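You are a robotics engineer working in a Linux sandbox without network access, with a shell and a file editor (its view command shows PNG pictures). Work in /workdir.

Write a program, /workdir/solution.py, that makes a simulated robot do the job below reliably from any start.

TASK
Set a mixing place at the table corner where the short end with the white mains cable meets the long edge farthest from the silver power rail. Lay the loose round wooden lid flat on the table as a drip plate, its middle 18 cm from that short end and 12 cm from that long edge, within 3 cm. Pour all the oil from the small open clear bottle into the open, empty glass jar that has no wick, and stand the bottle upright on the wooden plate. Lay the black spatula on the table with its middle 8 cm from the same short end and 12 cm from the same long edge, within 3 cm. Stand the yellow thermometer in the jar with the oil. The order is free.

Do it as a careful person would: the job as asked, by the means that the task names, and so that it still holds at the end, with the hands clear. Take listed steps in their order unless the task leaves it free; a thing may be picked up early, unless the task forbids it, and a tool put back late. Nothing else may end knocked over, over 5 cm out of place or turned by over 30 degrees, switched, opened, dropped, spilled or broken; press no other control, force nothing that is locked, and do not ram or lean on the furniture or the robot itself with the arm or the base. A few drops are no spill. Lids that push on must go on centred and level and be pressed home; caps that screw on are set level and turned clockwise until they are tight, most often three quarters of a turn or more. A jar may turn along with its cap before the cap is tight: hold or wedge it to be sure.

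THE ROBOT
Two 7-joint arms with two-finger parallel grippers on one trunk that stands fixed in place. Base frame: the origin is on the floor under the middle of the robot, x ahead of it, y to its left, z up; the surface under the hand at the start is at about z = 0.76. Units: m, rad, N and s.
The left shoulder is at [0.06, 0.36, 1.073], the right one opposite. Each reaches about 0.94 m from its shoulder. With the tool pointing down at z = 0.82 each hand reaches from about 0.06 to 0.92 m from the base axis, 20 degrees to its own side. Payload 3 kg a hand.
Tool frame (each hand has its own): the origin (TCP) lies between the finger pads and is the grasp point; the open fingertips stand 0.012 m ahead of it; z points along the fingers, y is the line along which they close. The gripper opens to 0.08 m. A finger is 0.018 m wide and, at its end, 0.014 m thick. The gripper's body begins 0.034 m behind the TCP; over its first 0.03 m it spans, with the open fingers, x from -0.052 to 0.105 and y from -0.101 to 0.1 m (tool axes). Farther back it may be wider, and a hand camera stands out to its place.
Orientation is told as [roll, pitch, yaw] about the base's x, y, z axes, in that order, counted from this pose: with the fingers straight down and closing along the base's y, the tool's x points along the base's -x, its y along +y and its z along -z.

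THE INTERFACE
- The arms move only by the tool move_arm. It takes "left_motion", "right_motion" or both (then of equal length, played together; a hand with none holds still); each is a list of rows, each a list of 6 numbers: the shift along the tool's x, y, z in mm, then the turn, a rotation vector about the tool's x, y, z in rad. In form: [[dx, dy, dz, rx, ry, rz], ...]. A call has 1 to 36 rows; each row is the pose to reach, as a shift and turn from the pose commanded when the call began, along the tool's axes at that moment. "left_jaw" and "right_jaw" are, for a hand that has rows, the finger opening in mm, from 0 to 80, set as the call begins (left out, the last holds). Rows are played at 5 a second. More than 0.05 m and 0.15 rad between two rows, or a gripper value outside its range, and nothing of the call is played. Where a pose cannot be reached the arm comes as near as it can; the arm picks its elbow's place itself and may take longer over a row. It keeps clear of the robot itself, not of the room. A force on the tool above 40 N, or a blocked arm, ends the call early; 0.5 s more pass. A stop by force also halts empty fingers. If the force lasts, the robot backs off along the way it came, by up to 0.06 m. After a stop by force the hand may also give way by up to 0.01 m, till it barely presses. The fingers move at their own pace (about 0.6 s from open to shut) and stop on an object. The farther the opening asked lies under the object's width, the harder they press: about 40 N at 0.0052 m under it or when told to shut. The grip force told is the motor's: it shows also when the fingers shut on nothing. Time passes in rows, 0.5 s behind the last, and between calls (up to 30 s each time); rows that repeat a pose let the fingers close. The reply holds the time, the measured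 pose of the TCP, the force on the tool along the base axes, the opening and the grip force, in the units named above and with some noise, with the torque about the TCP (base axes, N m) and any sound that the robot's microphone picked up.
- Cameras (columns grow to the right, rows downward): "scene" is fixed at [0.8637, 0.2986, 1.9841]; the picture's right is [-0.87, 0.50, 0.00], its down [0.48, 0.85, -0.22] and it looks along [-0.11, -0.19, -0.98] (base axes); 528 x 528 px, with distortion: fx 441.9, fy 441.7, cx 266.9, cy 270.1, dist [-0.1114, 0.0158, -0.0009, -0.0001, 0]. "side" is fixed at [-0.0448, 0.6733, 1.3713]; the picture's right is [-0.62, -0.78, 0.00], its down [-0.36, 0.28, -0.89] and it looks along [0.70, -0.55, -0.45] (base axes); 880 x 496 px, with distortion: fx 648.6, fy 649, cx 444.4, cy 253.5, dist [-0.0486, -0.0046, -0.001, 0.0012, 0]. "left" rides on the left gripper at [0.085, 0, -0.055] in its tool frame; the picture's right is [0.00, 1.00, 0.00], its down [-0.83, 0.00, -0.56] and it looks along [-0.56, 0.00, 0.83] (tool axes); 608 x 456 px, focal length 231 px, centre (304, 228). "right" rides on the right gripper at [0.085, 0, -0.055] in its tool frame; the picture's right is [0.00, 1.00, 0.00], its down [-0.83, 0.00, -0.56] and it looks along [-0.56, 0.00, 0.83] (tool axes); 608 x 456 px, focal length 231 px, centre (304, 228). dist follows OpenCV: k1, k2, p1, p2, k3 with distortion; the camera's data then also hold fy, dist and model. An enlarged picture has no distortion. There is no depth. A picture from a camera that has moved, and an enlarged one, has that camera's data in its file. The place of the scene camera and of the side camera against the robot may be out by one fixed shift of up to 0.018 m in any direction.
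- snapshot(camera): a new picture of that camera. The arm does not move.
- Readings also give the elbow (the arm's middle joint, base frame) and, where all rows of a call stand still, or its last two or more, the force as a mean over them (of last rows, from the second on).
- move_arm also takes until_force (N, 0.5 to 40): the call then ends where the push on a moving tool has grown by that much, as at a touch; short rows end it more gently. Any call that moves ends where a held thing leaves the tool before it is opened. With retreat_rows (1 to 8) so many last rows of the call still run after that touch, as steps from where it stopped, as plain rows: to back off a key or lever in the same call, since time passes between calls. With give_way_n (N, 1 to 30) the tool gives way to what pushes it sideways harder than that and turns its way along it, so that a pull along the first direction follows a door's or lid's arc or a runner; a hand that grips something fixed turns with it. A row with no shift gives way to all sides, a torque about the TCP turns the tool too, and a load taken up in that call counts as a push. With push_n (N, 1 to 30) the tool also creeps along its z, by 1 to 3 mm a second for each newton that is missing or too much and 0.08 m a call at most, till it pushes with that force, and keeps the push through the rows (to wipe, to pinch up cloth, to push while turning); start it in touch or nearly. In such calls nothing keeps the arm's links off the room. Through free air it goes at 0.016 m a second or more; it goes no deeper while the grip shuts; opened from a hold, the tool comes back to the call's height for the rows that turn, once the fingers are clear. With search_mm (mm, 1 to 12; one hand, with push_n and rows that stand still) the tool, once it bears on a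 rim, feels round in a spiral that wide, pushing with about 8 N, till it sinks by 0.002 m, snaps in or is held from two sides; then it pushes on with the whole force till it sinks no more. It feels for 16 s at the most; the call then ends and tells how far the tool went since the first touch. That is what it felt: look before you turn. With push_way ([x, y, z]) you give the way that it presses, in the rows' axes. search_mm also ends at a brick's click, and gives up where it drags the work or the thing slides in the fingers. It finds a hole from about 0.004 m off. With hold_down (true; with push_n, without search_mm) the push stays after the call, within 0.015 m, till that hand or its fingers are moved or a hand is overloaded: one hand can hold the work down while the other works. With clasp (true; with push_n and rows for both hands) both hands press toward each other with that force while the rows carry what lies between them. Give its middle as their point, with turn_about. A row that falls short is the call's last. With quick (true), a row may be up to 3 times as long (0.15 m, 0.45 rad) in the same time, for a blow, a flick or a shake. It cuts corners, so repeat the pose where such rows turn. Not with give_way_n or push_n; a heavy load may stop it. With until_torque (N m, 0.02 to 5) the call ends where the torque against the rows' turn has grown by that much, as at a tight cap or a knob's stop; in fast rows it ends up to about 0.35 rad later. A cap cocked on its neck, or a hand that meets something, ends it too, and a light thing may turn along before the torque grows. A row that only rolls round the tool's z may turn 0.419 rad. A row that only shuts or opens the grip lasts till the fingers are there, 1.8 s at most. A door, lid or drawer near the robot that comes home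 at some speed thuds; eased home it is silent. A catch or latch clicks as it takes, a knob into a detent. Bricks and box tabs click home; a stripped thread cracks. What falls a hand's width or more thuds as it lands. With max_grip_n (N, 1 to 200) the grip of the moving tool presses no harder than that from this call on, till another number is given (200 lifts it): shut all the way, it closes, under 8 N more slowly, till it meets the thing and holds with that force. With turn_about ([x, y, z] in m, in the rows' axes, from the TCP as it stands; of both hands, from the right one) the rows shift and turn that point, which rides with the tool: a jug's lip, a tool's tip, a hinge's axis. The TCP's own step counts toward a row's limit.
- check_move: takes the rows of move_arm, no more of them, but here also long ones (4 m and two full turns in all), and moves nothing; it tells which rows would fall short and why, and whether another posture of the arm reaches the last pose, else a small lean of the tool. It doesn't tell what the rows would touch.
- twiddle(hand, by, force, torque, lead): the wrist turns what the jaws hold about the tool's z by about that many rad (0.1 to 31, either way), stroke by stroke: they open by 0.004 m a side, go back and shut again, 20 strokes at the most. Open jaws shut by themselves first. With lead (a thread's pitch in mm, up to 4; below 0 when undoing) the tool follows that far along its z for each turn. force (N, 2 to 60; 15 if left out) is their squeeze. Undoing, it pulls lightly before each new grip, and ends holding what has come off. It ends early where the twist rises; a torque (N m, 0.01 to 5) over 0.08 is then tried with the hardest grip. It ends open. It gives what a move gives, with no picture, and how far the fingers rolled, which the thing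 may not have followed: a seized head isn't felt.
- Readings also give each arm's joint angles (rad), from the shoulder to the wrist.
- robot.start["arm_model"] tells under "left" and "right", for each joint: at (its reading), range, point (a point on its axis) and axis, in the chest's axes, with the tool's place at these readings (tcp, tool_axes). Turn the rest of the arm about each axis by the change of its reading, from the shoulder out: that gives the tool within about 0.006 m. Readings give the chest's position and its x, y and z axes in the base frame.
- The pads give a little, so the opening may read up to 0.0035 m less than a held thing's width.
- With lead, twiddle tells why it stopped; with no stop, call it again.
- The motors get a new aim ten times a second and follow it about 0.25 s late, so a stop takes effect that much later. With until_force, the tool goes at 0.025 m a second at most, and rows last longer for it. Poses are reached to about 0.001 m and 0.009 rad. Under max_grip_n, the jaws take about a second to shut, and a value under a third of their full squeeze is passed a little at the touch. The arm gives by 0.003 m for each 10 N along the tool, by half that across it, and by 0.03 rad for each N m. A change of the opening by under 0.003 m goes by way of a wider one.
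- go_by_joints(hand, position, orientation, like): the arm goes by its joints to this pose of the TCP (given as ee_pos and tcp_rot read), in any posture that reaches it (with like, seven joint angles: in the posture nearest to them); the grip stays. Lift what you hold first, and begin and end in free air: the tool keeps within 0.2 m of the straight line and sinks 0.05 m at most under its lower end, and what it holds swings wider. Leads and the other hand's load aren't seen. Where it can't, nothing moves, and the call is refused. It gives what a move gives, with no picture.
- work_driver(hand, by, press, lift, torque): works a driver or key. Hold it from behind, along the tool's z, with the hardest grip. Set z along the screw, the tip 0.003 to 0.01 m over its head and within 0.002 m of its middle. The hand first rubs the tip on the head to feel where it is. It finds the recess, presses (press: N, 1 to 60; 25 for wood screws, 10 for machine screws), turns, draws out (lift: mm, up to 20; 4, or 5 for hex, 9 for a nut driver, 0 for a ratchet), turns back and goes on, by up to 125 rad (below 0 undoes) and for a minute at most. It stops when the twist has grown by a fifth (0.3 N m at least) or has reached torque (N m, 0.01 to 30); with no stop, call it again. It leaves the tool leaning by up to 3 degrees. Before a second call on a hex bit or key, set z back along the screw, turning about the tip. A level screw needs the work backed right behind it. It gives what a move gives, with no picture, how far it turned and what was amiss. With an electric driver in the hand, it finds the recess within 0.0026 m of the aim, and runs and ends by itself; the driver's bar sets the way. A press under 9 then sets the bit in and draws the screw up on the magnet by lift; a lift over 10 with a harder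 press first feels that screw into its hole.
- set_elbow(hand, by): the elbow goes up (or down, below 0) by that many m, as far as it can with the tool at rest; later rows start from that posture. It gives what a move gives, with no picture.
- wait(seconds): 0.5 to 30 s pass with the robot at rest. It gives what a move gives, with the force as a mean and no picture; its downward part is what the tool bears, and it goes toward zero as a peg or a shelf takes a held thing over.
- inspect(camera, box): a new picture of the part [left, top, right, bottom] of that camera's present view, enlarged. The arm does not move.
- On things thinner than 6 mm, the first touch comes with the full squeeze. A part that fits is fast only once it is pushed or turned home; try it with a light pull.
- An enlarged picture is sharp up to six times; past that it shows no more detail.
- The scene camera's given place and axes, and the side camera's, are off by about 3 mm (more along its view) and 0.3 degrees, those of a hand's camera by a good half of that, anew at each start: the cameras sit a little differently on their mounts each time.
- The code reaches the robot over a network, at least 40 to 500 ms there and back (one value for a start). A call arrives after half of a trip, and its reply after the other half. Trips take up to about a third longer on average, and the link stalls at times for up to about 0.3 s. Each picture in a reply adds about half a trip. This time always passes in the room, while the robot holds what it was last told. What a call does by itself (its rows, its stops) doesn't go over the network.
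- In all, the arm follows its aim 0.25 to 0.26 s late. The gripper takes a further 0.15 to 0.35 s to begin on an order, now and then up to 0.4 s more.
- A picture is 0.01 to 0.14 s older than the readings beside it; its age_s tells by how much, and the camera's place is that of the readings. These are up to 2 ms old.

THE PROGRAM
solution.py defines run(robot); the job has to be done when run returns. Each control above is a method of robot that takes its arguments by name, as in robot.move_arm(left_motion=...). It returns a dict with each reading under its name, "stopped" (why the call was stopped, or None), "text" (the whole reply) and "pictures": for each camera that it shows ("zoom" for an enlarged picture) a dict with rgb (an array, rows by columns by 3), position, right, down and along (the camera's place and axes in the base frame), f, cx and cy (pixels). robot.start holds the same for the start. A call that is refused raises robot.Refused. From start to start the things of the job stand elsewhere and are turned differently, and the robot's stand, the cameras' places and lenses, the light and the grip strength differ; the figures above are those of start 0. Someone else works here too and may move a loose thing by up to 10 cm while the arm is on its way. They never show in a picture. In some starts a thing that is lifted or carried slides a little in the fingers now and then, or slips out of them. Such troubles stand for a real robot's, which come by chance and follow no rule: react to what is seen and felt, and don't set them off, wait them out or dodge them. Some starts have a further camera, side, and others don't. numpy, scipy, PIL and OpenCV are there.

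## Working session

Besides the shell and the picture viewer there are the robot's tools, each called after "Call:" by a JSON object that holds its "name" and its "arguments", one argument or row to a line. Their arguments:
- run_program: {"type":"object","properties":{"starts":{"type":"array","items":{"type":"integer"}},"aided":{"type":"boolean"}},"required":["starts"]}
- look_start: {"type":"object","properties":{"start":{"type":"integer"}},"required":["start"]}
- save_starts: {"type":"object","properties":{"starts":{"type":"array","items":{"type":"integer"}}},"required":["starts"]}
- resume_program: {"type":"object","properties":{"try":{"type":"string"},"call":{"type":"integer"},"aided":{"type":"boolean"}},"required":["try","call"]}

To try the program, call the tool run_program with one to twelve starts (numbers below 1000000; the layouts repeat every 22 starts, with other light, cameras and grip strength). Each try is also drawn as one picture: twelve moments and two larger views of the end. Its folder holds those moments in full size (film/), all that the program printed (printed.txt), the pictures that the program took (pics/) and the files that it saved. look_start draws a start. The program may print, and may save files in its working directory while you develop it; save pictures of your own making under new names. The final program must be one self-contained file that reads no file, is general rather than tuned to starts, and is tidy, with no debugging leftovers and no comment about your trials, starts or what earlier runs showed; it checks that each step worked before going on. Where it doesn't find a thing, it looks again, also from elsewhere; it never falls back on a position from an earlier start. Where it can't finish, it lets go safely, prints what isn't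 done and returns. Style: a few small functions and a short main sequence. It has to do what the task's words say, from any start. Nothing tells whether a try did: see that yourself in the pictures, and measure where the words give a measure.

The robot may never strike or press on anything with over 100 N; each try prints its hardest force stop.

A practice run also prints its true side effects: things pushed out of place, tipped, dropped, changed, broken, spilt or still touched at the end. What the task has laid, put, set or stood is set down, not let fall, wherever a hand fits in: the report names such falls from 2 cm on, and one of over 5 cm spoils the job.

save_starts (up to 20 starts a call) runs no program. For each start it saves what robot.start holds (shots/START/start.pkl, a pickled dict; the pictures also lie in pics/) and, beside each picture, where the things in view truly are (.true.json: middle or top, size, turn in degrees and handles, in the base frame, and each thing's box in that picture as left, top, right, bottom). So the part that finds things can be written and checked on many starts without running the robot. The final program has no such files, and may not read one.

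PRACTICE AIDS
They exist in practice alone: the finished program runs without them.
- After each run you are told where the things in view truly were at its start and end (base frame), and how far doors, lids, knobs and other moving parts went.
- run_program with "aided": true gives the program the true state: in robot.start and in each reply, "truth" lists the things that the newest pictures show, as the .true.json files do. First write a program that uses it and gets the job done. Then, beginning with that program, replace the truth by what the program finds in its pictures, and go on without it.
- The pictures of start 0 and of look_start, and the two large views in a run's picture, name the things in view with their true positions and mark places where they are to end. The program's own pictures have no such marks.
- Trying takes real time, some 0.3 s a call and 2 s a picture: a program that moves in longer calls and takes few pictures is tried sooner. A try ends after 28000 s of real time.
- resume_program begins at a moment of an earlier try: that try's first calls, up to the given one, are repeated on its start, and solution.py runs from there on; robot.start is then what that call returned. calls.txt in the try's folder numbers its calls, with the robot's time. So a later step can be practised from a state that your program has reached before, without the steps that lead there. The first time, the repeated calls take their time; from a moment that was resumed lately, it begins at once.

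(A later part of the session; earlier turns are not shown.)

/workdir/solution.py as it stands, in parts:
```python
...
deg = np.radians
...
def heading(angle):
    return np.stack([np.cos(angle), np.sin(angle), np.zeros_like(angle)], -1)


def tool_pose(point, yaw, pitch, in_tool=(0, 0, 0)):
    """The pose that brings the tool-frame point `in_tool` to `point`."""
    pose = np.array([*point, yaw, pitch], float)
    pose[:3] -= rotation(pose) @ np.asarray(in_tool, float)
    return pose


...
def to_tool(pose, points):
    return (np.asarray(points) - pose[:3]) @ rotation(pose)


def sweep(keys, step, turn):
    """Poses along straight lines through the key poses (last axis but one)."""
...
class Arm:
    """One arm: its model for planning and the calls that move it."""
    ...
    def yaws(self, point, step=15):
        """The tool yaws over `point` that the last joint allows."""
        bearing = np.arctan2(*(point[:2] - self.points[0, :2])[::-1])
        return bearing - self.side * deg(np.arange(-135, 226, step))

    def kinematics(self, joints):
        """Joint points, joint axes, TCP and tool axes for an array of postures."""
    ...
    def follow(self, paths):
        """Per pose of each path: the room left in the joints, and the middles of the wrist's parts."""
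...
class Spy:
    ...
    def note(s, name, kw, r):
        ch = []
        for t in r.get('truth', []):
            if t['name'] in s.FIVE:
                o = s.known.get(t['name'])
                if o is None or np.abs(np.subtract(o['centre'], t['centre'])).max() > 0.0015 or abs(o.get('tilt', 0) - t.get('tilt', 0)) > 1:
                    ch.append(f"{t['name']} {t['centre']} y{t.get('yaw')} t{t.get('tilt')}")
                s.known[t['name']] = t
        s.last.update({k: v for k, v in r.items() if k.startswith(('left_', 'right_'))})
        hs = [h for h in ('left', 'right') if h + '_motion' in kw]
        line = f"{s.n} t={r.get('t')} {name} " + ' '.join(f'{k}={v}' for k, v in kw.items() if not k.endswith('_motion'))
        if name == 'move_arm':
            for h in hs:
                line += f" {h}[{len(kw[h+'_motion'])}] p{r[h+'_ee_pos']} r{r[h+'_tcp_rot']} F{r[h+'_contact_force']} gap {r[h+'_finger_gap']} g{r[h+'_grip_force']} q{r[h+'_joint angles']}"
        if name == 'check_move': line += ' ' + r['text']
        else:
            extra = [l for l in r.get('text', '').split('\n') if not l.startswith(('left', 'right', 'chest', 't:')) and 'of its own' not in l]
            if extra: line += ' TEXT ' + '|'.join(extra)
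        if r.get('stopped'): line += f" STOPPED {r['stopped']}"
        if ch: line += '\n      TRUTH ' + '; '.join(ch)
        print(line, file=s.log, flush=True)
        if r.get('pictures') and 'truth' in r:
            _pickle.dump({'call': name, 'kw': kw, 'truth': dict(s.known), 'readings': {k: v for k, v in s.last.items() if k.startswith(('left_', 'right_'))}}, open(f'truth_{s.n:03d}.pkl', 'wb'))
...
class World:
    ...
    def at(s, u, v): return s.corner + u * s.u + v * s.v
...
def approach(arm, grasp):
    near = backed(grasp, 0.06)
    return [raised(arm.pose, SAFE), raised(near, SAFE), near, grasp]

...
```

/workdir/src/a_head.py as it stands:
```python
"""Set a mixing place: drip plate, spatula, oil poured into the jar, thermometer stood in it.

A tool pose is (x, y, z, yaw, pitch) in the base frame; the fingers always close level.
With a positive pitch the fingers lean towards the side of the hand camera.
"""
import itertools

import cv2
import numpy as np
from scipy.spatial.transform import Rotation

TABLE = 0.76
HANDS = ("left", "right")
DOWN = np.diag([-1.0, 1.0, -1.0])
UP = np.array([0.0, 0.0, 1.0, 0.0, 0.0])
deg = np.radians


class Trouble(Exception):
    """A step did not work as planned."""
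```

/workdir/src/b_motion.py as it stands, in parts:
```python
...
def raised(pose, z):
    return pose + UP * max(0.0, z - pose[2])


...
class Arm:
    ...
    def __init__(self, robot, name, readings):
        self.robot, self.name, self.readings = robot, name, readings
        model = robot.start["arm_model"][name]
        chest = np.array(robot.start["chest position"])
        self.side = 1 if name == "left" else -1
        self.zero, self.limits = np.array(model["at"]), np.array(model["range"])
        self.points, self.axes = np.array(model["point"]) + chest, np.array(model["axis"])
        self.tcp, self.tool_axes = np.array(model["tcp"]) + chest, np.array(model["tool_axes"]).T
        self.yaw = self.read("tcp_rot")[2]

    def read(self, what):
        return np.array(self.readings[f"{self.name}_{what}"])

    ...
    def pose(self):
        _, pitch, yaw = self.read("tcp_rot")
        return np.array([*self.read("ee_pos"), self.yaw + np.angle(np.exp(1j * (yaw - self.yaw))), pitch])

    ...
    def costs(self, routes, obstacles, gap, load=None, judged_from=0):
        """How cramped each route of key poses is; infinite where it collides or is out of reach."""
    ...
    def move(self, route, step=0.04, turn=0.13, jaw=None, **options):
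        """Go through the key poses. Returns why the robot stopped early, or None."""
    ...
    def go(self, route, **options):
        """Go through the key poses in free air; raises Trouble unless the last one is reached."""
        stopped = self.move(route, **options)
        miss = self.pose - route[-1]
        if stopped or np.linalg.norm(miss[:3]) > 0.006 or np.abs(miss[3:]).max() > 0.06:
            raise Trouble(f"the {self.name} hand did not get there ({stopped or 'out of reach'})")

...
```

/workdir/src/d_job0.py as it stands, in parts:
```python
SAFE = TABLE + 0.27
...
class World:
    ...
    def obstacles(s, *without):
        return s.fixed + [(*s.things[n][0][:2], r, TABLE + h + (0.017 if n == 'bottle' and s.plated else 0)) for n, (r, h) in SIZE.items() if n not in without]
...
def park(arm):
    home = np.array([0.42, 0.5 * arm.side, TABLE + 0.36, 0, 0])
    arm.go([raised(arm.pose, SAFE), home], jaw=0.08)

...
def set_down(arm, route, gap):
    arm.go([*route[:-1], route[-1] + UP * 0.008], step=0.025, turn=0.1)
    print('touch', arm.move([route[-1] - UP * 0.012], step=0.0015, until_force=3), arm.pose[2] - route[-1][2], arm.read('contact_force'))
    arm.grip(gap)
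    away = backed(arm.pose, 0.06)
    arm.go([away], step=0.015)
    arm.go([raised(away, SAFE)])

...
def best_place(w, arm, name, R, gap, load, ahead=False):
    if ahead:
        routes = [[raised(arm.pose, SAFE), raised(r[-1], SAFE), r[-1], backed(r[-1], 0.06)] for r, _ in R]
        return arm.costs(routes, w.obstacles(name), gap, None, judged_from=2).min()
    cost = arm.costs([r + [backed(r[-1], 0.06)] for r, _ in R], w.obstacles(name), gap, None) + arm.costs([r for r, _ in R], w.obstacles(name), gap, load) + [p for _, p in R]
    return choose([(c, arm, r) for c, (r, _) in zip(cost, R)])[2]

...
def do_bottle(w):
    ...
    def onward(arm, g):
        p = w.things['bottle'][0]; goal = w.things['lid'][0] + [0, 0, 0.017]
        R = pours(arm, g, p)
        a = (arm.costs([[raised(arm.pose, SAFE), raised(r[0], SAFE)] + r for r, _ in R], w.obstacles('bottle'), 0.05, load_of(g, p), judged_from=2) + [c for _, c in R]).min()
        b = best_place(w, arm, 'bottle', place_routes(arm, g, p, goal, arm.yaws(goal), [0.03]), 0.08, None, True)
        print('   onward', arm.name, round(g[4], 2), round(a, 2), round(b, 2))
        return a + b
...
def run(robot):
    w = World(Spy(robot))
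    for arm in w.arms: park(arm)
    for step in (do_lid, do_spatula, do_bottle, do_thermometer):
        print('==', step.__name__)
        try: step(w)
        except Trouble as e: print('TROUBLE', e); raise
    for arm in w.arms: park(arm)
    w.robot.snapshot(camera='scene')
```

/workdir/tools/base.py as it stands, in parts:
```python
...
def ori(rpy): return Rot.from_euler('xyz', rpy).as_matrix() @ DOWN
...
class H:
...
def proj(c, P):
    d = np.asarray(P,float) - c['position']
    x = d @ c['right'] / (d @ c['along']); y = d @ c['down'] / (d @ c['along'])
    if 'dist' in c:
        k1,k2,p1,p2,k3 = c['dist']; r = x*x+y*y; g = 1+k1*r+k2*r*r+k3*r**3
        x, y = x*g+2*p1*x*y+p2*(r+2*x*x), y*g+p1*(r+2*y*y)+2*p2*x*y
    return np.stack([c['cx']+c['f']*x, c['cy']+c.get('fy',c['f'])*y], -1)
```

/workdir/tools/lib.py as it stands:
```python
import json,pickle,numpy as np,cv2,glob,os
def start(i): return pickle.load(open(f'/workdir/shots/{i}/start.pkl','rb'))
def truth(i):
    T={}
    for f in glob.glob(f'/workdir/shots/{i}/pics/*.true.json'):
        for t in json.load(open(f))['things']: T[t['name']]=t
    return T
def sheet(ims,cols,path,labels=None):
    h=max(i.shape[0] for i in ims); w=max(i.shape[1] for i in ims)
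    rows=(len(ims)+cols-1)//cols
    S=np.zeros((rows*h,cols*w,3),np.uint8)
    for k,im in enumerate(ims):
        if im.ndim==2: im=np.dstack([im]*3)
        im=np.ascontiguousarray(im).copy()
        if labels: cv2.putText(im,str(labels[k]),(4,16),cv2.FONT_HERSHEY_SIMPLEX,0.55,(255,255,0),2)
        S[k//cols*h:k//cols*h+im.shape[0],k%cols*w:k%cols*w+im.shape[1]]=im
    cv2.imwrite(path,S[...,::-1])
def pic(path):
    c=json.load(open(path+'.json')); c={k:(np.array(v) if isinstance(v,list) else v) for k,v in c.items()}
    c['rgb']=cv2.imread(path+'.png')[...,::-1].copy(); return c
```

```bash
cd /workdir; tail -n +18 runs/006_start0/log.txt | cut -c1-330; ls runs/006_start0/pics | grep png
```

```text
14 t=29.9 move_arm right_jaw=80.0 max_grip_n=200 right[5] p[0.439, 0.0023, 0.7764] r[0.0, 0.0, 0.499] F[1.0, 0.0, -0.6] gap 0.0798 g0.1 q[0.571, 0.501, 0.164, 2.279, -0.218, 0.374, 0.419]
15 t=32.0 move_arm  right[6] p[0.4385, 0.0022, 0.8363] r[0.0, 0.0, 0.499] F[0.0, -0.6, 0.4] gap 0.0798 g0.0 q[0.531, 0.347, 0.218, 2.313, -0.157, 0.492, 0.375]
16 t=34.1 move_arm  right[6] p[0.4389, 0.0028, 1.031] r[0.0, -0.002, 0.499] F[-0.4, -0.1, 0.2] gap 0.0798 g0.2 q[0.483, -0.026, 0.278, 2.208, 0.009, 0.958, 0.258]
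17 t=None check_move  every row is in reach
18 t=39.1 move_arm right_jaw=80.0 right[15] p[0.4192, -0.501, 1.1189] r[0.0, 0.0, 0.0] F[-0.3, -0.6, 0.7] gap 0.0798 g0.0 q[0.005, -0.567, -0.326, 2.47, -0.185, 1.22, -0.209]
19 t=42.9 move_arm left_jaw=40.0 left[12] p[0.6102, 0.1705, 1.029] r[0.0, 0.003, -0.786] F[-0.5, 0.8, -0.6] gap 0.0401 g0.0 q[0.291, 0.143, 0.042, 1.998, -0.01, 1.004, -0.447]
20 t=None inspect camera=left box=[217, 65, 395, 242]
21 t=45.5 move_arm  left[6] p[0.6113, 0.1708, 0.8353] r[0.002, -0.002, -0.785] F[0.1, 0.0, -0.1] gap 0.0401 g0.1 q[0.288, 0.466, 0.042, 2.098, -0.035, 0.578, -0.429]
22 t=None inspect camera=left box=[221, 148, 394, 320]
23 t=49.6 move_arm until_force=6 left[14] p[0.6101, 0.1694, 0.7749] r[0.002, -0.002, -0.785] F[-0.1, 0.7, 0.7] gap 0.0401 g0.0 q[0.293, 0.6, 0.037, 2.072, -0.047, 0.466, -0.419]
24 t=51.9 move_arm left_jaw=0 max_grip_n=200 left[5] p[0.6104, 0.1695, 0.7761] r[0.002, -0.002, -0.784] F[0.2, -0.5, 0.7] gap 0.0111 g40.0 q[0.293, 0.599, 0.037, 2.073, -0.047, 0.468, -0.417]
25 t=None check_move  every row is in reach
26 t=58.1 move_arm  left[25] p[0.3563, -0.0665, 0.7835] r[-0.007, 0.0, -0.786] F[0.3, -0.1, -0.5] gap 0.011 g39.8 q[0.775, 0.473, 0.164, 2.304, -0.183, 0.377, 0.307]
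      TRUTH spatula [0.366, -0.071, 0.773] y-47.0 t6
27 t=60.6 move_arm until_force=3 left[15] p[0.357, -0.0667, 0.7752] r[0.003, -0.004, -0.784] F[-0.3, 0.4, -0.1] gap 0.011 g40.4 q[0.794, 0.494, 0.141, 2.297, -0.206, 0.36, 0.328] TEXT stopped in row 8 (left hand): the force on the tool changed by as much as was asked; the commanded pose now lies on the row's line, as far along a
      TRUTH spatula [0.367, -0.071, 0.764] y-47.0 t5
28 t=62.9 move_arm left_jaw=30.0 max_grip_n=200 left[5] p[0.357, -0.0667, 0.7752] r[0.003, -0.004, -0.784] F[-0.2, -0.8, -0.3] gap 0.03 g0.1 q[0.794, 0.494, 0.141, 2.297, -0.206, 0.36, 0.328]
29 t=65.0 move_arm  left[6] p[0.3571, -0.0667, 0.8351] r[0.003, -0.004, -0.784] F[0.2, -0.4, -0.8] gap 0.03 g0.1 q[0.754, 0.34, 0.194, 2.328, -0.15, 0.482, 0.286]
30 t=67.1 move_arm  left[6] p[0.3567, -0.0666, 1.0305] r[-0.005, -0.005, -0.783] F[-0.2, 0.9, 0.1] gap 0.03 g0.0 q[0.698, -0.042, 0.262, 2.231, 0.017, 0.946, 0.166]
31 t=None check_move  right hand would fall short: row 4, 5, 6 (row 4: the arm would meet the other arm; short by 0.178 m and 0.873 rad; another posture of the arm reaches the last pose)
32 t=None check_move  right hand would fall short: row 4, 5, 6, 7 (row 4: the arm would meet the other arm; short by 0.099 m and 0.506 rad; another posture of the arm reaches the last pose)
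33 t=None check_move  every row is in reach
34 t=70.8 move_arm right_jaw=80.0 right[3] p[0.4194, -0.5001, 1.12] r[0.0, 0.0, 0.0] F[0.7, -0.3, 0.3] gap 0.0798 g0.0 q[0.005, -0.567, -0.325, 2.466, -0.183, 1.223, -0.208]
35 t=74.0 move_arm left_jaw=80.0 left[12] p[0.525, -0.025, 1.029] r[-0.007, 0.572, -2.077] F[-0.5, -0.4, 0.0] gap 0.0798 g0.0 q[0.654, 0.326, 0.218, 1.765, -0.614, 1.344, -0.974]
36 t=77.3 move_arm left_jaw=80.0 left[12] p[0.6897, 0.0165, 1.0304] r[-0.002, 1.153, 2.923] F[0.6, 0.7, 0.0] gap 0.0798 g0.1 q[0.443, 0.36, 0.04, 1.859, -2.283, 0.33, -0.737]
37 t=None inspect camera=left box=[224, 235, 383, 394]
38 t=80.1 move_arm  left[7] p[0.6899, 0.0154, 0.8248] r[-0.004, 1.156, 2.924] F[1.1, -0.2, 0.0] gap 0.0798 g0.1 q[0.445, 0.737, 0.091, 1.805, -2.611, 0.618, -0.38]
39 t=None inspect camera=left box=[225, 183, 379, 337]
40 t=84.2 move_arm until_force=6 left[14] p[0.7426, 0.0051, 0.7992] r[-0.004, 1.154, 2.924] F[-0.8, -0.6, -0.8] gap 0.0798 g0.0 q[0.426, 0.916, 0.084, 1.539, -2.601, 0.534, -0.433]
41 t=86.5 move_arm left_jaw=0 max_grip_n=200 left[5] p[0.7424, 0.0047, 0.7993] r[-0.002, 1.154, 2.917] F[0.4, -0.1, 0.3] gap 0.0482 g40.2 q[0.422, 0.916, 0.086, 1.539, -2.615, 0.531, -0.426]
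42 t=None inspect camera=left box=[152, 158, 455, 456]
43 t=None check_move  every row is in reach
44 t=92.7 move_arm  left[22] p[0.4512, 0.058, 0.8375] r[-0.019, 1.152, -1.805] F[-0.3, -0.4, -0.7] gap 0.0482 g40.2 q[0.731, 0.712, 0.243, 1.831, -0.857, 1.672, -0.374]
      TRUTH oil bottle [0.452, 0.062, 0.843] y47.0 t0
45 t=None inspect camera=left box=[119, 14, 482, 377]
46 t=96.9 move_arm  left[14] p[0.4557, 0.0797, 0.8673] r[0.006, 0.194, -1.787] F[-0.1, 0.1, -1.7] gap 0.0482 g39.7 q[0.253, 0.223, 0.387, 2.381, -0.429, 0.675, -0.799]
      TRUTH oil bottle [0.457, 0.087, 0.868] y32.0 t55
47 t=102.9 move_arm  left[26] p[0.4571, 0.088, 0.8874] r[-0.005, -0.417, -1.792] F[-1.0, 0.4, -1.7] gap 0.0481 g39.8 q[-0.168, 0.148, 0.709, 2.501, 0.672, 0.497, -1.855]
      TRUTH oil bottle [0.458, 0.094, 0.884] y-13.0 t90
48 t=None inspect camera=side box=[405, 249, 619, 463]
49 t=107.9 move_arm  left[18] p[0.4644, 0.1212, 0.9133] r[0.01, -1.08, -1.798] F[-0.2, 0.1, -0.6] gap 0.0481 g39.5 q[-0.456, 0.225, 0.681, 2.456, 1.227, 1.031, -2.541]
      TRUTH oil bottle [0.465, 0.123, 0.906] y-59.0 t128
50 t=None inspect camera=side box=[405, 249, 619, 463]
51 t=115.2 wait seconds=6
52 t=None inspect camera=side box=[405, 249, 619, 463]
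53 t=None inspect camera=left box=[30, 0, 576, 382]
54 t=123.5 move_arm  left[32] p[0.4498, 0.059, 0.8383] r[-0.006, 1.155, -1.8] F[0.6, 0.0, -0.9] gap 0.0481 g39.6 q[0.737, 0.705, 0.241, 1.843, -0.86, 1.669, -0.368]
      TRUTH oil bottle [0.451, 0.063, 0.845] y47.0 t0
000_left.png
000_right.png
000_scene.png
000_side.png
008_zoom.png
010_zoom.png
026_zoom.png
029_zoom.png
049_zoom.png
051_zoom.png
055_zoom.png
059_zoom.png
063_zoom.png
065_zoom.png
068_zoom.png
069_zoom.png
```

View /workdir/runs/006_start0/film.png

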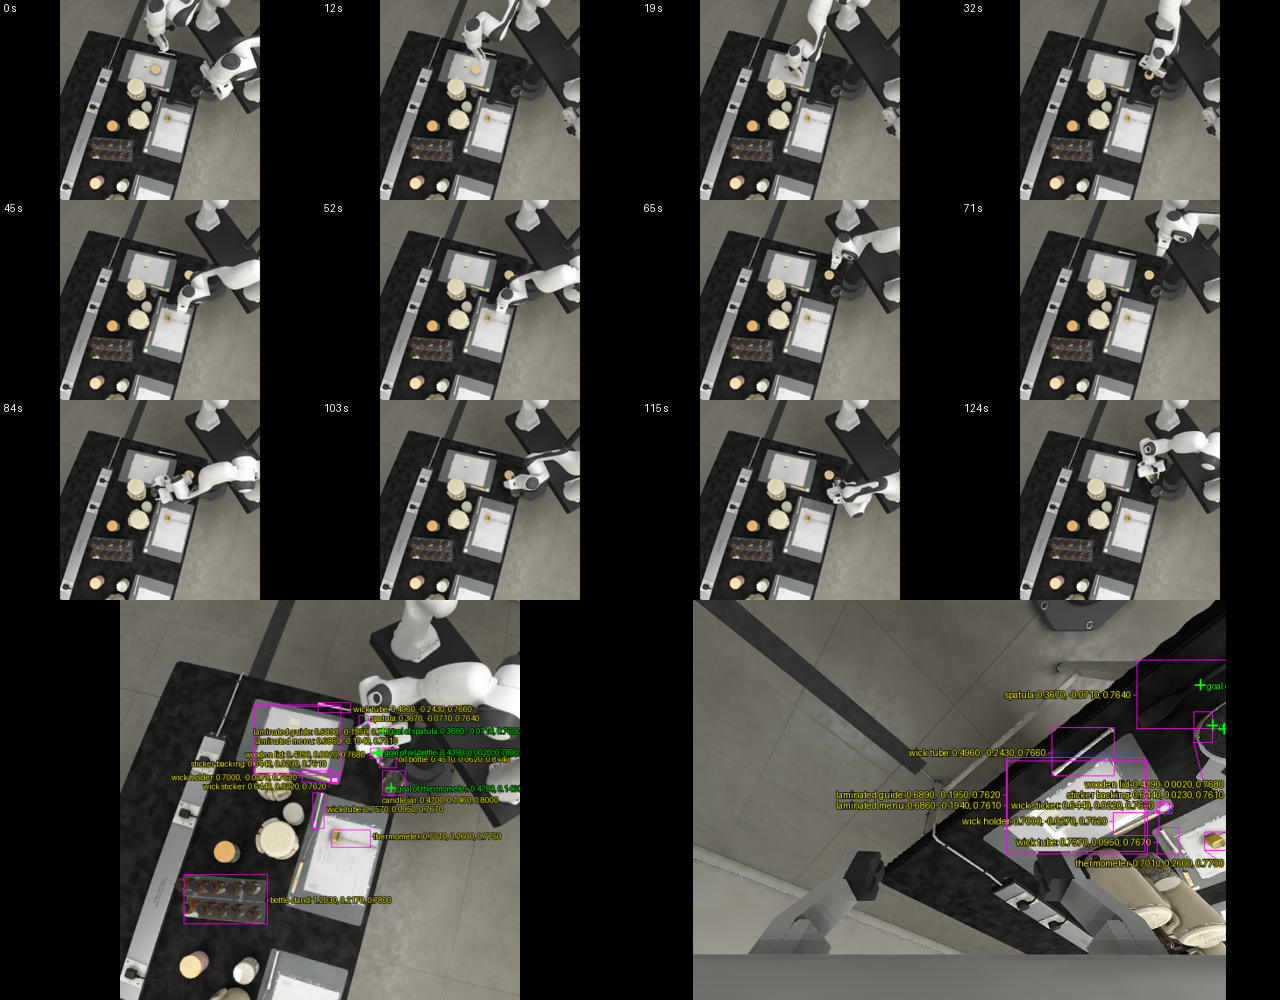

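```bash
cd /workdir; cat > tools/show.py <<'E'
import sys; sys.path.insert(0,'/workdir/tools')
from lib import *
d=sys.argv[1]; ids=sys.argv[2].split(','); cols=int(sys.argv[3]) if len(sys.argv)>3 else 3
d=glob.glob(f'/workdir/runs/{d}*')[0]
fs=sorted(glob.glob(d+'/pics/*.png'))
if ids!=['all']: fs=[f for i in ids for f in fs if os.path.basename(f).startswith(i)]
W=int(sys.argv[4]) if len(sys.argv)>4 else 608
ims=[cv2.imread(f)[...,::-1] for f in fs]; ims=[cv2.resize(i,None,fx=min(W/i.shape[1],W*.75/i.shape[0]),fy=min(W/i.shape[1],W*.75/i.shape[0]),interpolation=cv2.INTER_AREA) for i in ims]
sheet(ims,cols,'/workdir/view/a.png',[os.path.basename(f)[:-4] for f in fs])
E
python3 tools/show.py 006 008,010,026,029,049,051,055,059,063,065,068,069 3
```

```text
(no output)
```

View /workdir/view/a.png

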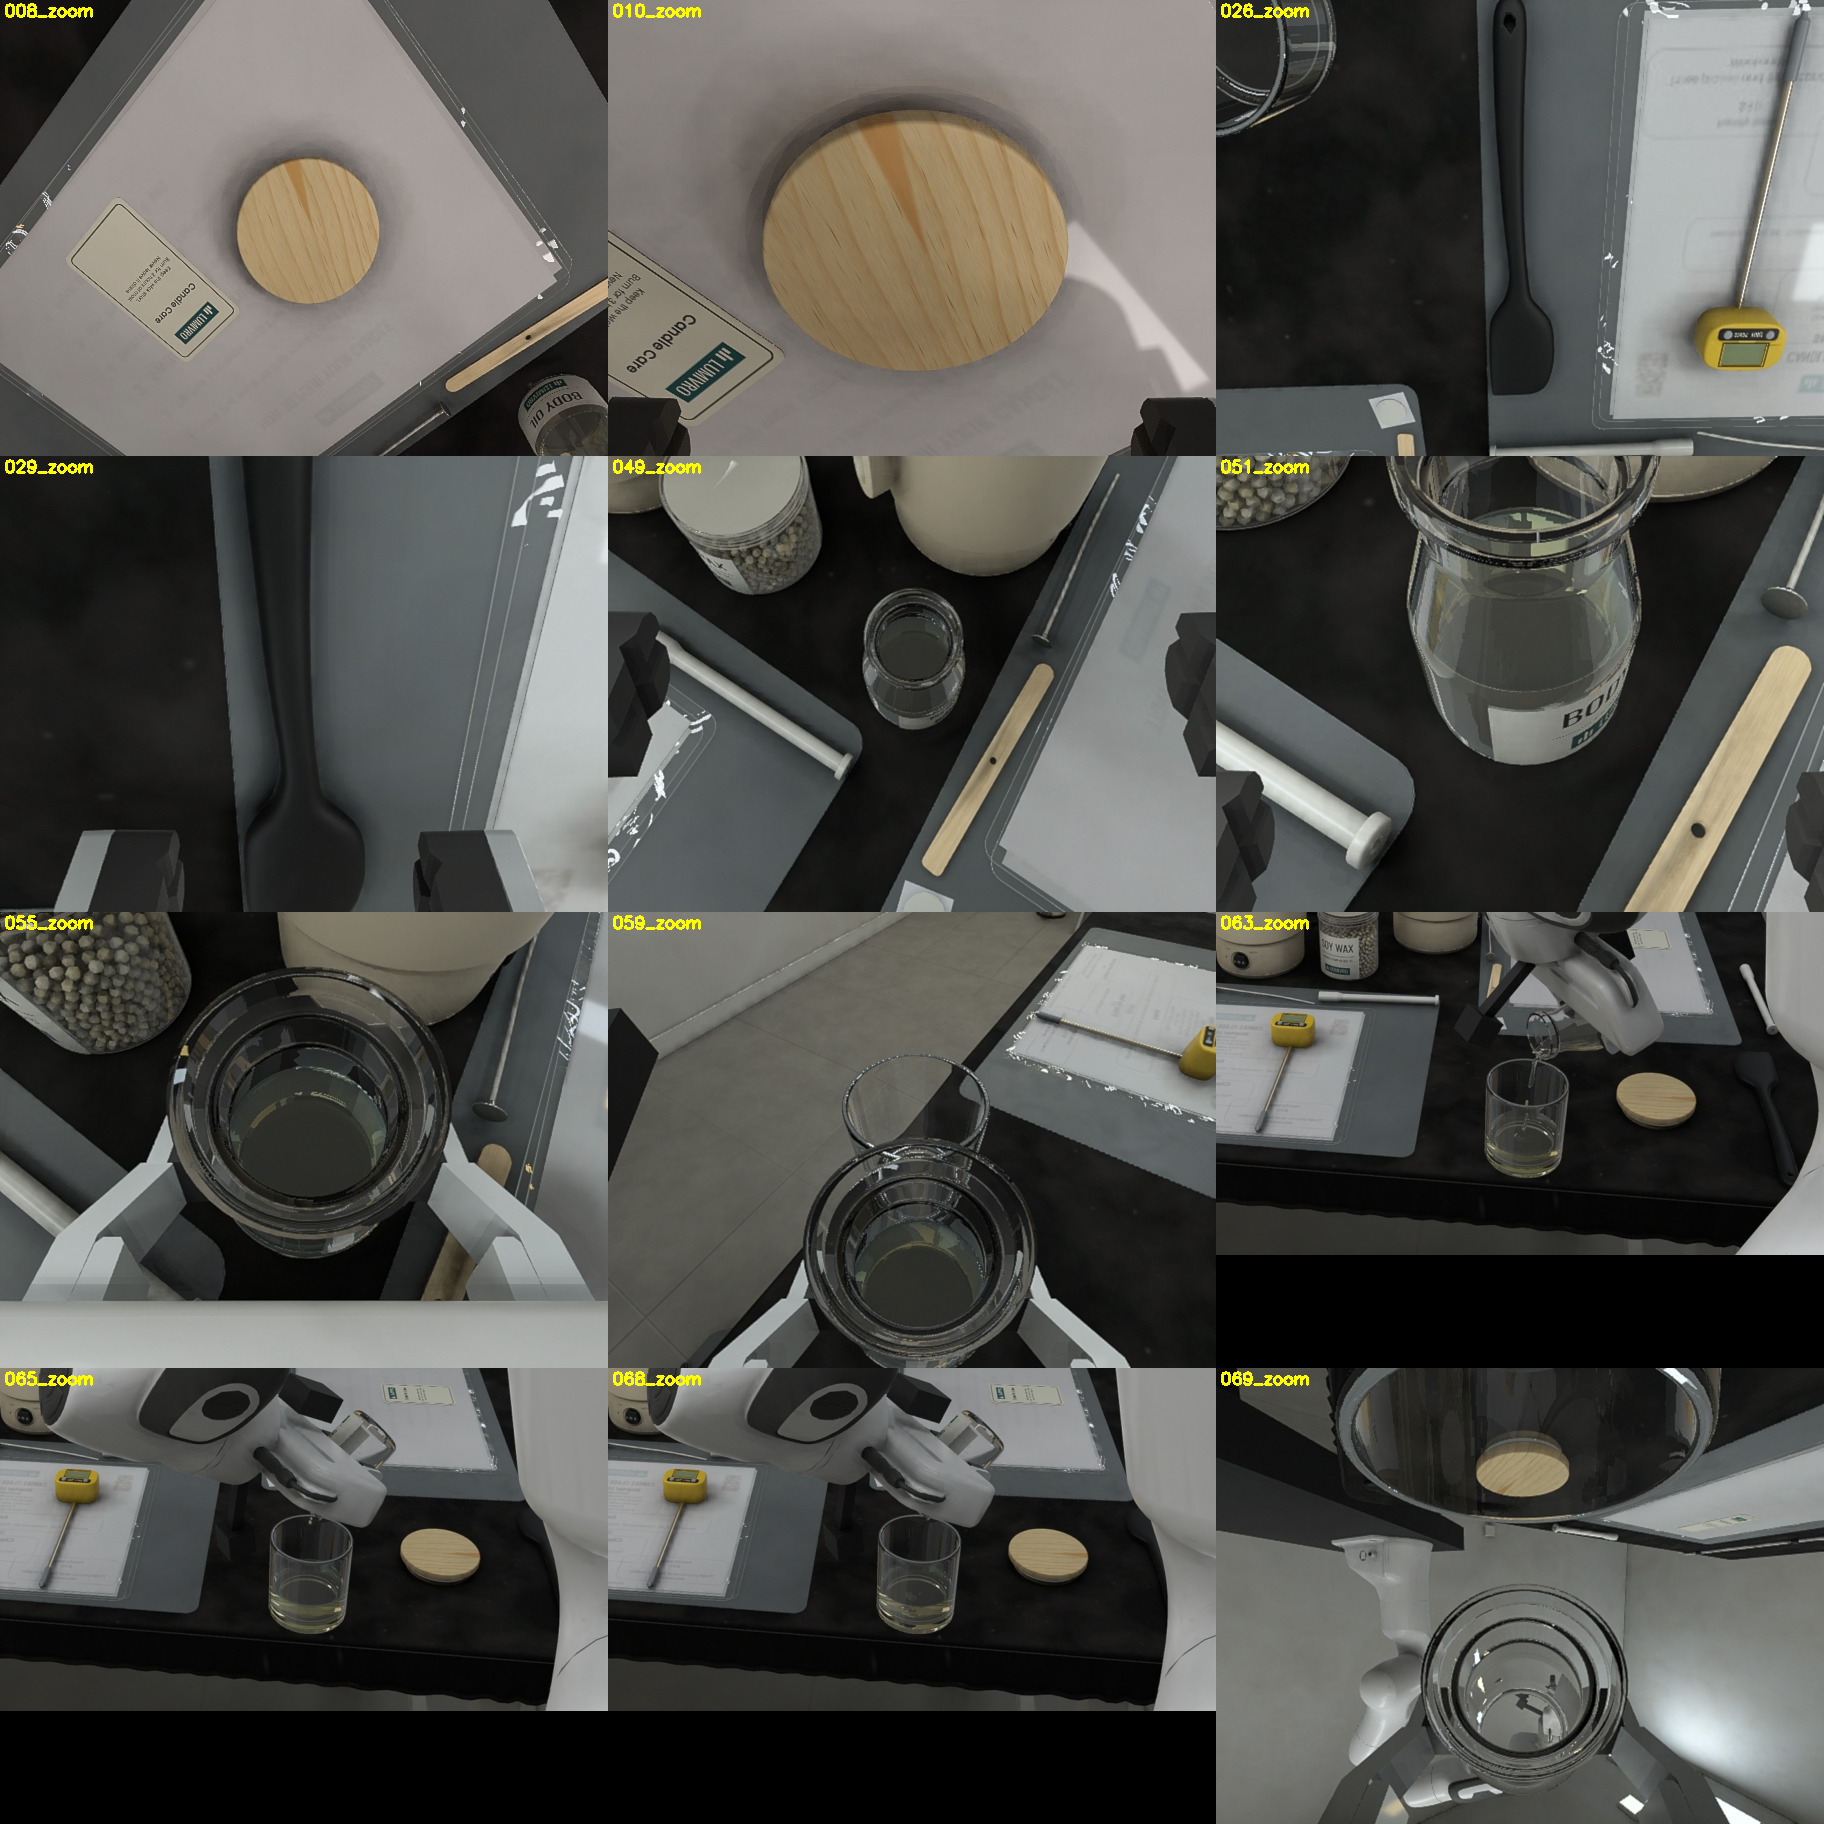

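```bash
cd /workdir; python3 - <<'E'
s=open('src/d_job0.py').read()
s=s.replace("arm.costs([r for r, _ in R], w.obstacles(name), gap, load) +","arm.costs([r for r, _ in R], w.obstacles(name, 'lid'), gap, load) +")
s=s.replace("        except Trouble as e: print('TROUBLE', e); raise\n","        except Trouble as e: print('TROUBLE', e); raise\n        for arm in w.arms: park(arm)\n")
s=s.replace("    arm.go([raised(arm.pose, SAFE), home], jaw=0.08)","    if np.abs(arm.pose - home).max() > 0.01: arm.go([raised(arm.pose, SAFE), home], jaw=0.08)")
s=s.replace("    print('touch', arm.move([route[-1] - UP * 0.012], step=0.0015, until_force=3), arm.pose[2] - route[-1][2], arm.read('contact_force'))","    print('touch', bool(arm.move([route[-1] - UP * 0.012], step=0.0015, until_force=3)), round(arm.pose[2] - route[-1][2], 4))")
s=s.replace("        print('   onward'","        if 0: print('   onward'")
open('src/d_job0.py','w').write(s)
E
cat src/a_head.py src/b_motion.py src/spy.py src/d_job0.py > solution.py
```

```text
(no output)
```

Call:
{"name": "run_program", "arguments": {
  "starts": [0],
  "aided": true
}}

```text
start 0: the program crashed; ended at 146 s after 59 calls; force stops 0; side effects: none; picture: runs/007_start0/film.png
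truly, at the start (base frame, m): wooden lid middle [0.643, -0.163, 0.771], turned -135.0 degrees; class table top [1.167, 0.417, 0.76], turned -135.0 degrees; oil bottle middle [0.746, 0.004, 0.805], turned -43.0 degrees; candle jar middle [0.47, 0.146, 0.8], turned 145.0 degrees; spatula middle [0.62, 0.166, 0.765], turned -45.0 degrees; thermometer middle [0.701, 0.26, 0.775], turned -135.0 degrees; jar top [0.47, 0.146, 0.77], turned 145.0 degrees; bottle stand middle [1.203, 0.217, 0.78], turned 147.0 degrees; melter lid middle [0.839, -0.065, 0.938], turned -127.0 degrees; laminated menu middle [0.686, -0.194, 0.761], turned -43.0 degrees; laminated guide middle [0.689, -0.195, 0.762], turned -44.0 degrees; work mat middle [0.698, -0.194, 0.76], turned -43.0 degrees; care card middle [0.681, -0.248, 0.762], turned -43.0 degrees; wick tube middle [0.496, -0.243, 0.766], turned -132.0 degrees; melter handle middle [0.848, 0.005, 0.875], turned to 0.0 degrees (shut 0.0, open 132.0); melter heat switch middle [0.812, -0.101, 0.784], turned to -0.0 degrees (shut 0.0, open 14.0)
truly, at the end (base frame, m): wooden lid middle [0.438, 0.001, 0.768], turned -110.0 degrees; class table top [1.167, 0.417, 0.76], turned -135.0 degrees; oil bottle middle [0.438, 0.001, 0.822], turned -12.0 degrees; candle jar middle [0.47, 0.146, 0.8], turned 145.0 degrees; spatula middle [0.367, -0.072, 0.764], turned -47.0 degrees; thermometer middle [0.701, 0.26, 0.775], turned -135.0 degrees; jar top [0.47, 0.146, 0.77], turned 145.0 degrees; bottle stand middle [1.203, 0.217, 0.78], turned 147.0 degrees; wick tube middle [0.496, -0.243, 0.766], turned -132.0 degrees
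truly, parts that move: melter handle turns from 0 (shut) to 132 (open) degrees: 0 at the start, 0 to 0 on the way, 0 at the end; melter heat switch turns from 0 (shut) to 14 (open) degrees: -0 at the start, -0 to -0 on the way, -0 at the end; power button slides from 0 (shut) to 1 (open) mm: -0 at the start, -0 to -0 on the way, -0 at the end; unit button slides from 0 (shut) to 1 (open) mm: -0 at the start, -0 to -0 on the way, -0 at the end; melter handle turns from 0 (shut) to 132 (open) degrees: 0 at the start, 0 to 0 on the way, 0 at the end; melter handle turns from 0 (shut) to 132 (open) degrees: 0 at the start, 0 to 0 on the way, 0 at the end
== do_lid
  chose 0.08 right [ 0.643 -0.163  0.778  0.064  0.   ] of 80
stop None
gap 0.0723 39.5
  chose 0.38 right [0.438 0.001 0.776 0.5   0.   ] of 66
touch True 0.0001
== do_spatula
  chose 1.02 left [ 0.61   0.17   0.775 -0.785  0.   ] of 32
stop None
gap 0.0114 40.2
  chose 1.39 left [ 0.356 -0.066  0.773 -0.785 -0.002] of 5
touch True -0.0001
== do_bottle
  chose 7.06 right [0.744 0.005 0.799 2.582 1.152] of 13
stop None
gap 0.0475 39.9
  chose 4.93 right [ 0.446  0.156  0.913  2.722 -1.085] of 10
[-0.4, -0.3, -0.7]
  chose 1.04 right [4.350e-01 1.000e-03 8.170e-01 3.119e+00 1.149e+00] of 8
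touch True 0.0001
== do_thermometer
TROUBLE no way
Traceback (most recent call last):
  File "solution.py", line 507, in run
    try: step(w)
         ~~~~^^^
  File "solution.py", line 484, in do_thermometer
    arm = pick(w, 'thermometer', grasps, 0.07, onward)
  File "solution.py", line 339, in pick
    _, arm, route = choose(options)
                    ~~~~~~^^^^^^^^^
  File "solution.py", line 320, in choose
    raise Trouble('no way')
<run_path>.Trouble: no way
```

```bash
cd /workdir; cat > tools/mock.py <<'E'
import sys; sys.path.insert(0,'/workdir/tools'); sys.path.insert(0,'/workdir')
from lib import *
from scipy.spatial.transform import Rotation as Rot
import copy
DOWN=np.diag([-1.,1,-1])
class Mock:
    class Refused(Exception): pass
    def __init__(s,S,i,T=None):
        s.S=S; s.start=start(i); s.T=T or truth(i); s.start['truth']=list(s.T.values()); s.st={k:v for k,v in s.start.items() if k.startswith(('left_','right_'))}
        s.arms={h:S.Arm(s,h,s.st) for h in ('left','right')}; s.held={}; s.t=0
    def reply(s): return {**copy.deepcopy(s.st),'stopped':None,'text':'','t':s.t,'truth':copy.deepcopy(list(s.T.values())),'pictures':{}}
    def ik(s,h,q,p,R):
        a=s.arms[h]; q=q[None]
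        for _ in range(8):
            P,A,tcp,tool=a.kinematics(q)
            e=np.hstack([p-tcp[0],.3*Rot.from_matrix(R@tool[0].T).as_rotvec()]); J=np.hstack([np.cross(A[0],tcp-P[0]),.3*A[0]]).T
            Ji=J.T@np.linalg.inv(J@J.T+1e-4*np.eye(6)); d=-0.025*q[0]*[0,0,1,0,0,0,0]
            q=np.clip(q+np.clip(d+Ji@(e-J@d),-.3,.3),*a.limits.T)
        return q[0],np.linalg.norm(e)
    def move_arm(s,**kw):
        for h in ('left','right'):
            if h+'_motion' not in kw: continue
            rows=np.array(kw[h+'_motion'],float); assert len(rows)<=36
            p0=np.array(s.st[h+'_ee_pos']); R0=Rot.from_euler('xyz',s.st[h+'_tcp_rot']).as_matrix()@DOWN; q=np.array(s.st[h+'_joint angles'])
            if h+'_jaw' in kw:
                g=kw[h+'_jaw']/1000
                if g==0:
                    n=min(['wooden lid','oil bottle','spatula','thermometer'],key=lambda n:np.linalg.norm(np.array(s.T[n]['centre'])-p0)-(0.06 if n in('spatula','thermometer') else 0)*0.8)
                    s.held[h]=(n,R0.T@(np.array(s.T[n]['centre'])-p0)); g={'wooden lid':.0724,'oil bottle':.048,'spatula':.011,'thermometer':.045}[n]
                else: s.held.pop(h,None)
                s.st[h+'_finger_gap']=g
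            last=(p0,R0)
            for r in rows:
                p=p0+R0@r[:3]/1000; R=R0@Rot.from_rotvec(r[3:]).as_matrix()
                assert np.linalg.norm(p-last[0])<=0.05 and Rot.from_matrix(R@last[1].T).magnitude()<=0.15; last=(p,R)
                q,e=s.ik(h,q,p,R); s.t+=.2
            s.st[h+'_ee_pos']=p.tolist(); s.st[h+'_tcp_rot']=Rot.from_matrix(R@DOWN).as_euler('xyz').tolist(); s.st[h+'_joint angles']=q.tolist()
            if h in s.held: s.T[s.held[h][0]]['centre']=(p+R@s.held[h][1]).tolist()
        return s.reply()
    def check_move(s,**kw): return {'text':'every row is in reach','pictures':{}}
    def wait(s,**kw): return s.reply()
    def inspect(s,**kw): return {'pictures':{},'text':''}
    snapshot=inspect
E
mkdir -p scratch; cd scratch; python3 - <<'E'
import sys; sys.path.insert(0,'/workdir/tools')
from mock import *
import solution as S
from solution import *
r=Mock(S,0); w=World(Spy(r))
for a in w.arms: park(a)
w.plated=True; w.things['bottle']=(w.at(.18,.12),0)
p,a=w.things['thermometer']; jar=w.things['jar'][0]
for arm in w.arms:
  for y in (-225,-45,135):
    for t in (-30,-15,0,15,30):
        g=tool_pose(p+[0,0,.018],deg(y),deg(t)); ro=approach(arm,g)
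        room,wr=arm.follow(sweep(np.array([[arm.pose,*ro]]),.045,.25))
        tip = to_tool(g, p + 0.154 * heading(a) + [0, 0, 0.006]); s = np.sign(np.cos(g[3] - a))
        R=[[raised(arm.pose,SAFE)]+[tool_pose(jar + o * s*heading(y2) + [0, 0, z], y2, g[4] + s * deg(90 - lean), tip) for o, z, lean in ((0, .10, 25), (.018, .03, 25), (.027, .014, 30), (.028, .012, 37))] for y2 in arm.yaws(jar)]
        print(arm.name,y,t,room.min().round(2),arm.costs([ro],w.obstacles('thermometer'),.07).round(2), arm.costs(R,w.obstacles('thermometer'),.06,None,2).min().round(2))
E
```

```text
left -225 -30 -0.04 [inf] 0.01
left -225 -15 0.01 [inf] 0.01
left -225 0 0.0 [inf] 0.01
left -225 15 0.0 [inf] 0.01
left -225 30 0.0 [inf] 1.83
left -45 -30 0.57 [inf] inf
left -45 -15 0.57 [0.17] inf
left -45 0 0.57 [0.12] inf
left -45 15 0.36 [inf] 0.27
left -45 30 -0.12 [inf] 0.19
left 135 -30 0.0 [inf] 0.01
left 135 -15 0.0 [inf] 0.01
left 135 0 0.0 [inf] 0.01
left 135 15 0.0 [inf] 0.01
left 135 30 0.0 [inf] 1.83
right -225 -30 0.0 [inf] 0.02
right -225 -15 0.0 [inf] 0.02
right -225 0 0.0 [inf] 0.02
right -225 15 0.0 [inf] 0.06
right -225 30 0.0 [inf] 1.88
right -45 -30 0.0 [inf] inf
right -45 -15 0.0 [inf] inf
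right -45 0 0.0 [inf] inf
right -45 15 0.0 [inf] 0.22
right -45 30 -0.0 [inf] 0.05
right 135 -30 0.0 [inf] 0.02
right 135 -15 0.0 [inf] 0.02
right 135 0 0.0 [inf] 0.02
right 135 15 0.0 [inf] 0.06
right 135 30 0.0 [inf] 1.88
```

```bash
cd /workdir; cat > tools/e3.py <<'E'
def run(robot):
    h = H(robot); out = []
    h.go('right', [0.55,-0.15,1.15], ori([0,0,-np.pi/2]))
    h.go('right', [0.55,-0.15,1.15], ori([0,np.radians(0),np.pi/2])) if 0 else None
    h.go('right', [0.55,-0.15,1.15], ori([0,0,0]))
    h.go('right', [0.55,-0.15,1.15], ori([0,np.radians(-56),np.pi/2]))
    for yaw in (0, -np.pi/2, np.pi/2):
        h.go('left', [0.55, 0.25, 1.15], ori([0,0,0]))
        h.go('left', [0.55, 0.25, 1.15], ori([0,0,yaw]), hold=2)
        z = robot.inspect(camera='right', box=[184,110,424,290])
        out.append((h.pose('left'), z['pictures']['zoom']))
    pickle.dump(out, open('hand.pkl','wb'))
E
cat tools/base.py tools/e3.py > solution.py
```

```text
(no output)
```

Call:
{"name": "run_program", "arguments": {
  "starts": [0],
  "aided": true
}}

```text
start 0: the program ran to its end; ended at 27 s after 12 calls; force stops 0; side effects: none; picture: runs/008_start0/film.png
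truly, at the start (base frame, m): wooden lid middle [0.643, -0.163, 0.771], turned -135.0 degrees; class table top [1.167, 0.417, 0.76], turned -135.0 degrees; oil bottle middle [0.746, 0.004, 0.805], turned -43.0 degrees; candle jar middle [0.47, 0.146, 0.8], turned 145.0 degrees; spatula middle [0.62, 0.166, 0.765], turned -45.0 degrees; thermometer middle [0.701, 0.26, 0.775], turned -135.0 degrees; jar top [0.47, 0.146, 0.77], turned 145.0 degrees; bottle stand middle [1.203, 0.217, 0.78], turned 147.0 degrees; melter lid middle [0.839, -0.065, 0.938], turned -127.0 degrees; laminated menu middle [0.686, -0.194, 0.761], turned -43.0 degrees; laminated guide middle [0.689, -0.195, 0.762], turned -44.0 degrees; work mat middle [0.698, -0.194, 0.76], turned -43.0 degrees; care card middle [0.681, -0.248, 0.762], turned -43.0 degrees; wick tube middle [0.496, -0.243, 0.766], turned -132.0 degrees; melter handle middle [0.848, 0.005, 0.875], turned to 0.0 degrees (shut 0.0, open 132.0); melter heat switch middle [0.812, -0.101, 0.784], turned to -0.0 degrees (shut 0.0, open 14.0)
truly, at the end (base frame, m): wooden lid middle [0.643, -0.163, 0.771], turned -135.0 degrees; class table top [1.167, 0.417, 0.76], turned -135.0 degrees; oil bottle middle [0.746, 0.004, 0.805], turned -43.0 degrees; candle jar middle [0.47, 0.146, 0.8], turned 145.0 degrees; spatula middle [0.62, 0.166, 0.765], turned -45.0 degrees; thermometer middle [0.701, 0.26, 0.775], turned -135.0 degrees; jar top [0.47, 0.146, 0.77], turned 145.0 degrees; bottle stand middle [1.203, 0.217, 0.78], turned 147.0 degrees; melter lid middle [0.839, -0.065, 0.938], turned -127.0 degrees; wick tube middle [0.496, -0.243, 0.766], turned -132.0 degrees; probe cap middle [0.649, 0.312, 0.766], turned -135.0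 degrees; laminated menu middle [0.686, -0.194, 0.761], turned -43.0 degrees; laminated guide middle [0.689, -0.195, 0.762], turned -44.0 degrees; work mat middle [0.698, -0.194, 0.76], turned -43.0 degrees; care card middle [0.681, -0.248, 0.762], turned -43.0 degrees; wick holder middle [0.7, -0.027, 0.762], turned -48.0 degrees
truly, parts that move: melter handle turns from 0 (shut) to 132 (open) degrees: 0 at the start, 0 to 0 on the way, 0 at the end; melter heat switch turns from 0 (shut) to 14 (open) degrees: -0 at the start, -0 to -0 on the way, -0 at the end
right go [ 0.55 -0.15  1.15] err [-0.8  0.5  0. ] 0.0 None F [0.4, -0.1, 0.3] gap 0.0799 q [0.271, -0.091, 0.131, 1.969, 0.014, 1.262, 1.967] []
right go [ 0.55 -0.15  1.15] err [0.5 0.  0.1] 0.003 None F [0.0, 0.4, -0.7] gap 0.0799 q [0.316, -0.089, 0.084, 1.967, 0.009, 1.26, 0.394] []
right go [ 0.55 -0.15  1.15] err [ 0.  -0.2  0.8] 0.005 None F [0.5, 0.8, -0.3] gap 0.0799 q [0.559, -0.169, -0.398, 2.218, 1.028, 1.148, -1.899] []
left go [0.55 0.25 1.15] err [-0.7  0.3  0.8] 0.003 None F [-0.4, -1.1, -0.2] gap 0.0799 q [0.115, -0.185, 0.098, 2.07, 0.021, 1.257, 0.204] []
left go [0.55 0.25 1.15] err [ 0.6  0.  -0.2] 0.0 None F [-0.1, 0.7, -0.1] gap 0.0799 q [0.115, -0.182, 0.098, 2.07, 0.019, 1.251, 0.206] []
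left go [0.55 0.25 1.15] err [ 0.6  0.1 -0.2] 0.0 None F [0.0, -0.4, -0.2] gap 0.0799 q [0.115, -0.182, 0.098, 2.07, 0.019, 1.253, 0.206] []
left go [0.55 0.25 1.15] err [-0.2 -0.7 -0.8] 0.004 None F [0.1, -0.4, 0.4] gap 0.0799 q [0.23, -0.182, -0.007, 2.072, -0.003, 1.253, -1.344] []
left go [0.55 0.25 1.15] err [-0.1  0.2  0.2] 0.002 None F [-0.4, 0.8, 0.3] gap 0.0799 q [0.112, -0.185, 0.101, 2.072, 0.021, 1.253, 0.202] []
left go [0.55 0.25 1.15] err [0.  0.1 0. ] 0.005 None F [0.3, 0.7, -0.2] gap 0.0799 q [-0.01, -0.19, 0.213, 2.075, 0.045, 1.25, 1.758] []
```

```bash
cd /workdir; python3 - <<'E'
import sys; sys.path.insert(0,'tools')
from lib import *; from base import *
D=pickle.load(open(glob.glob('runs/008*/hand.pkl')[0],'rb'))
ims=[]
for k,((p,R),c) in enumerate(D):
    ax=0 if k<1 else 1
    s=0.0004
    a=np.arange(-0.12,0.13,s); z=np.arange(-0.2,0.03,s)
    A,Z=np.meshgrid(a,z)
    P=p+A[...,None]*R[:,ax]+Z[...,None]*R[:,2]
    if k: P=P+R[:,0]*(0.09 if R[:,0]@(c['position']-p)>0 else -0.052)
    uv=proj(c,P).astype(np.float32)
    im=cv2.remap(c['rgb'],uv[...,0],uv[...,1],cv2.INTER_LINEAR)
    o=im.copy(); st=0.01
    for g in np.arange(-0.3,0.3,st):
        x=int(round((g-a[0])/s)); y=int(round((g-z[0])/s))
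        cv2.line(o,(x,0),(x,999),(255,0,0) if abs(g)<1e-6 else (0,255,255),1); cv2.line(o,(0,y),(999,y),(255,0,0) if abs(g)<1e-6 else (0,255,255),1)
    im=cv2.addWeighted(im,.8,o,.2,0)
    for g in np.arange(-0.3,0.3,st*2):
        x=int(round((g-a[0])/s)); y=int(round((g-z[0])/s))
        cv2.putText(im,f'{g*1000:.0f}',(x-10,570),0,.4,(255,255,0)); cv2.putText(im,f'{g*1000:.0f}',(2,y),0,.4,(255,255,0))
    ims.append(im)
sheet(ims,3,'view/a.png')
E
```

```text
(no output)
```

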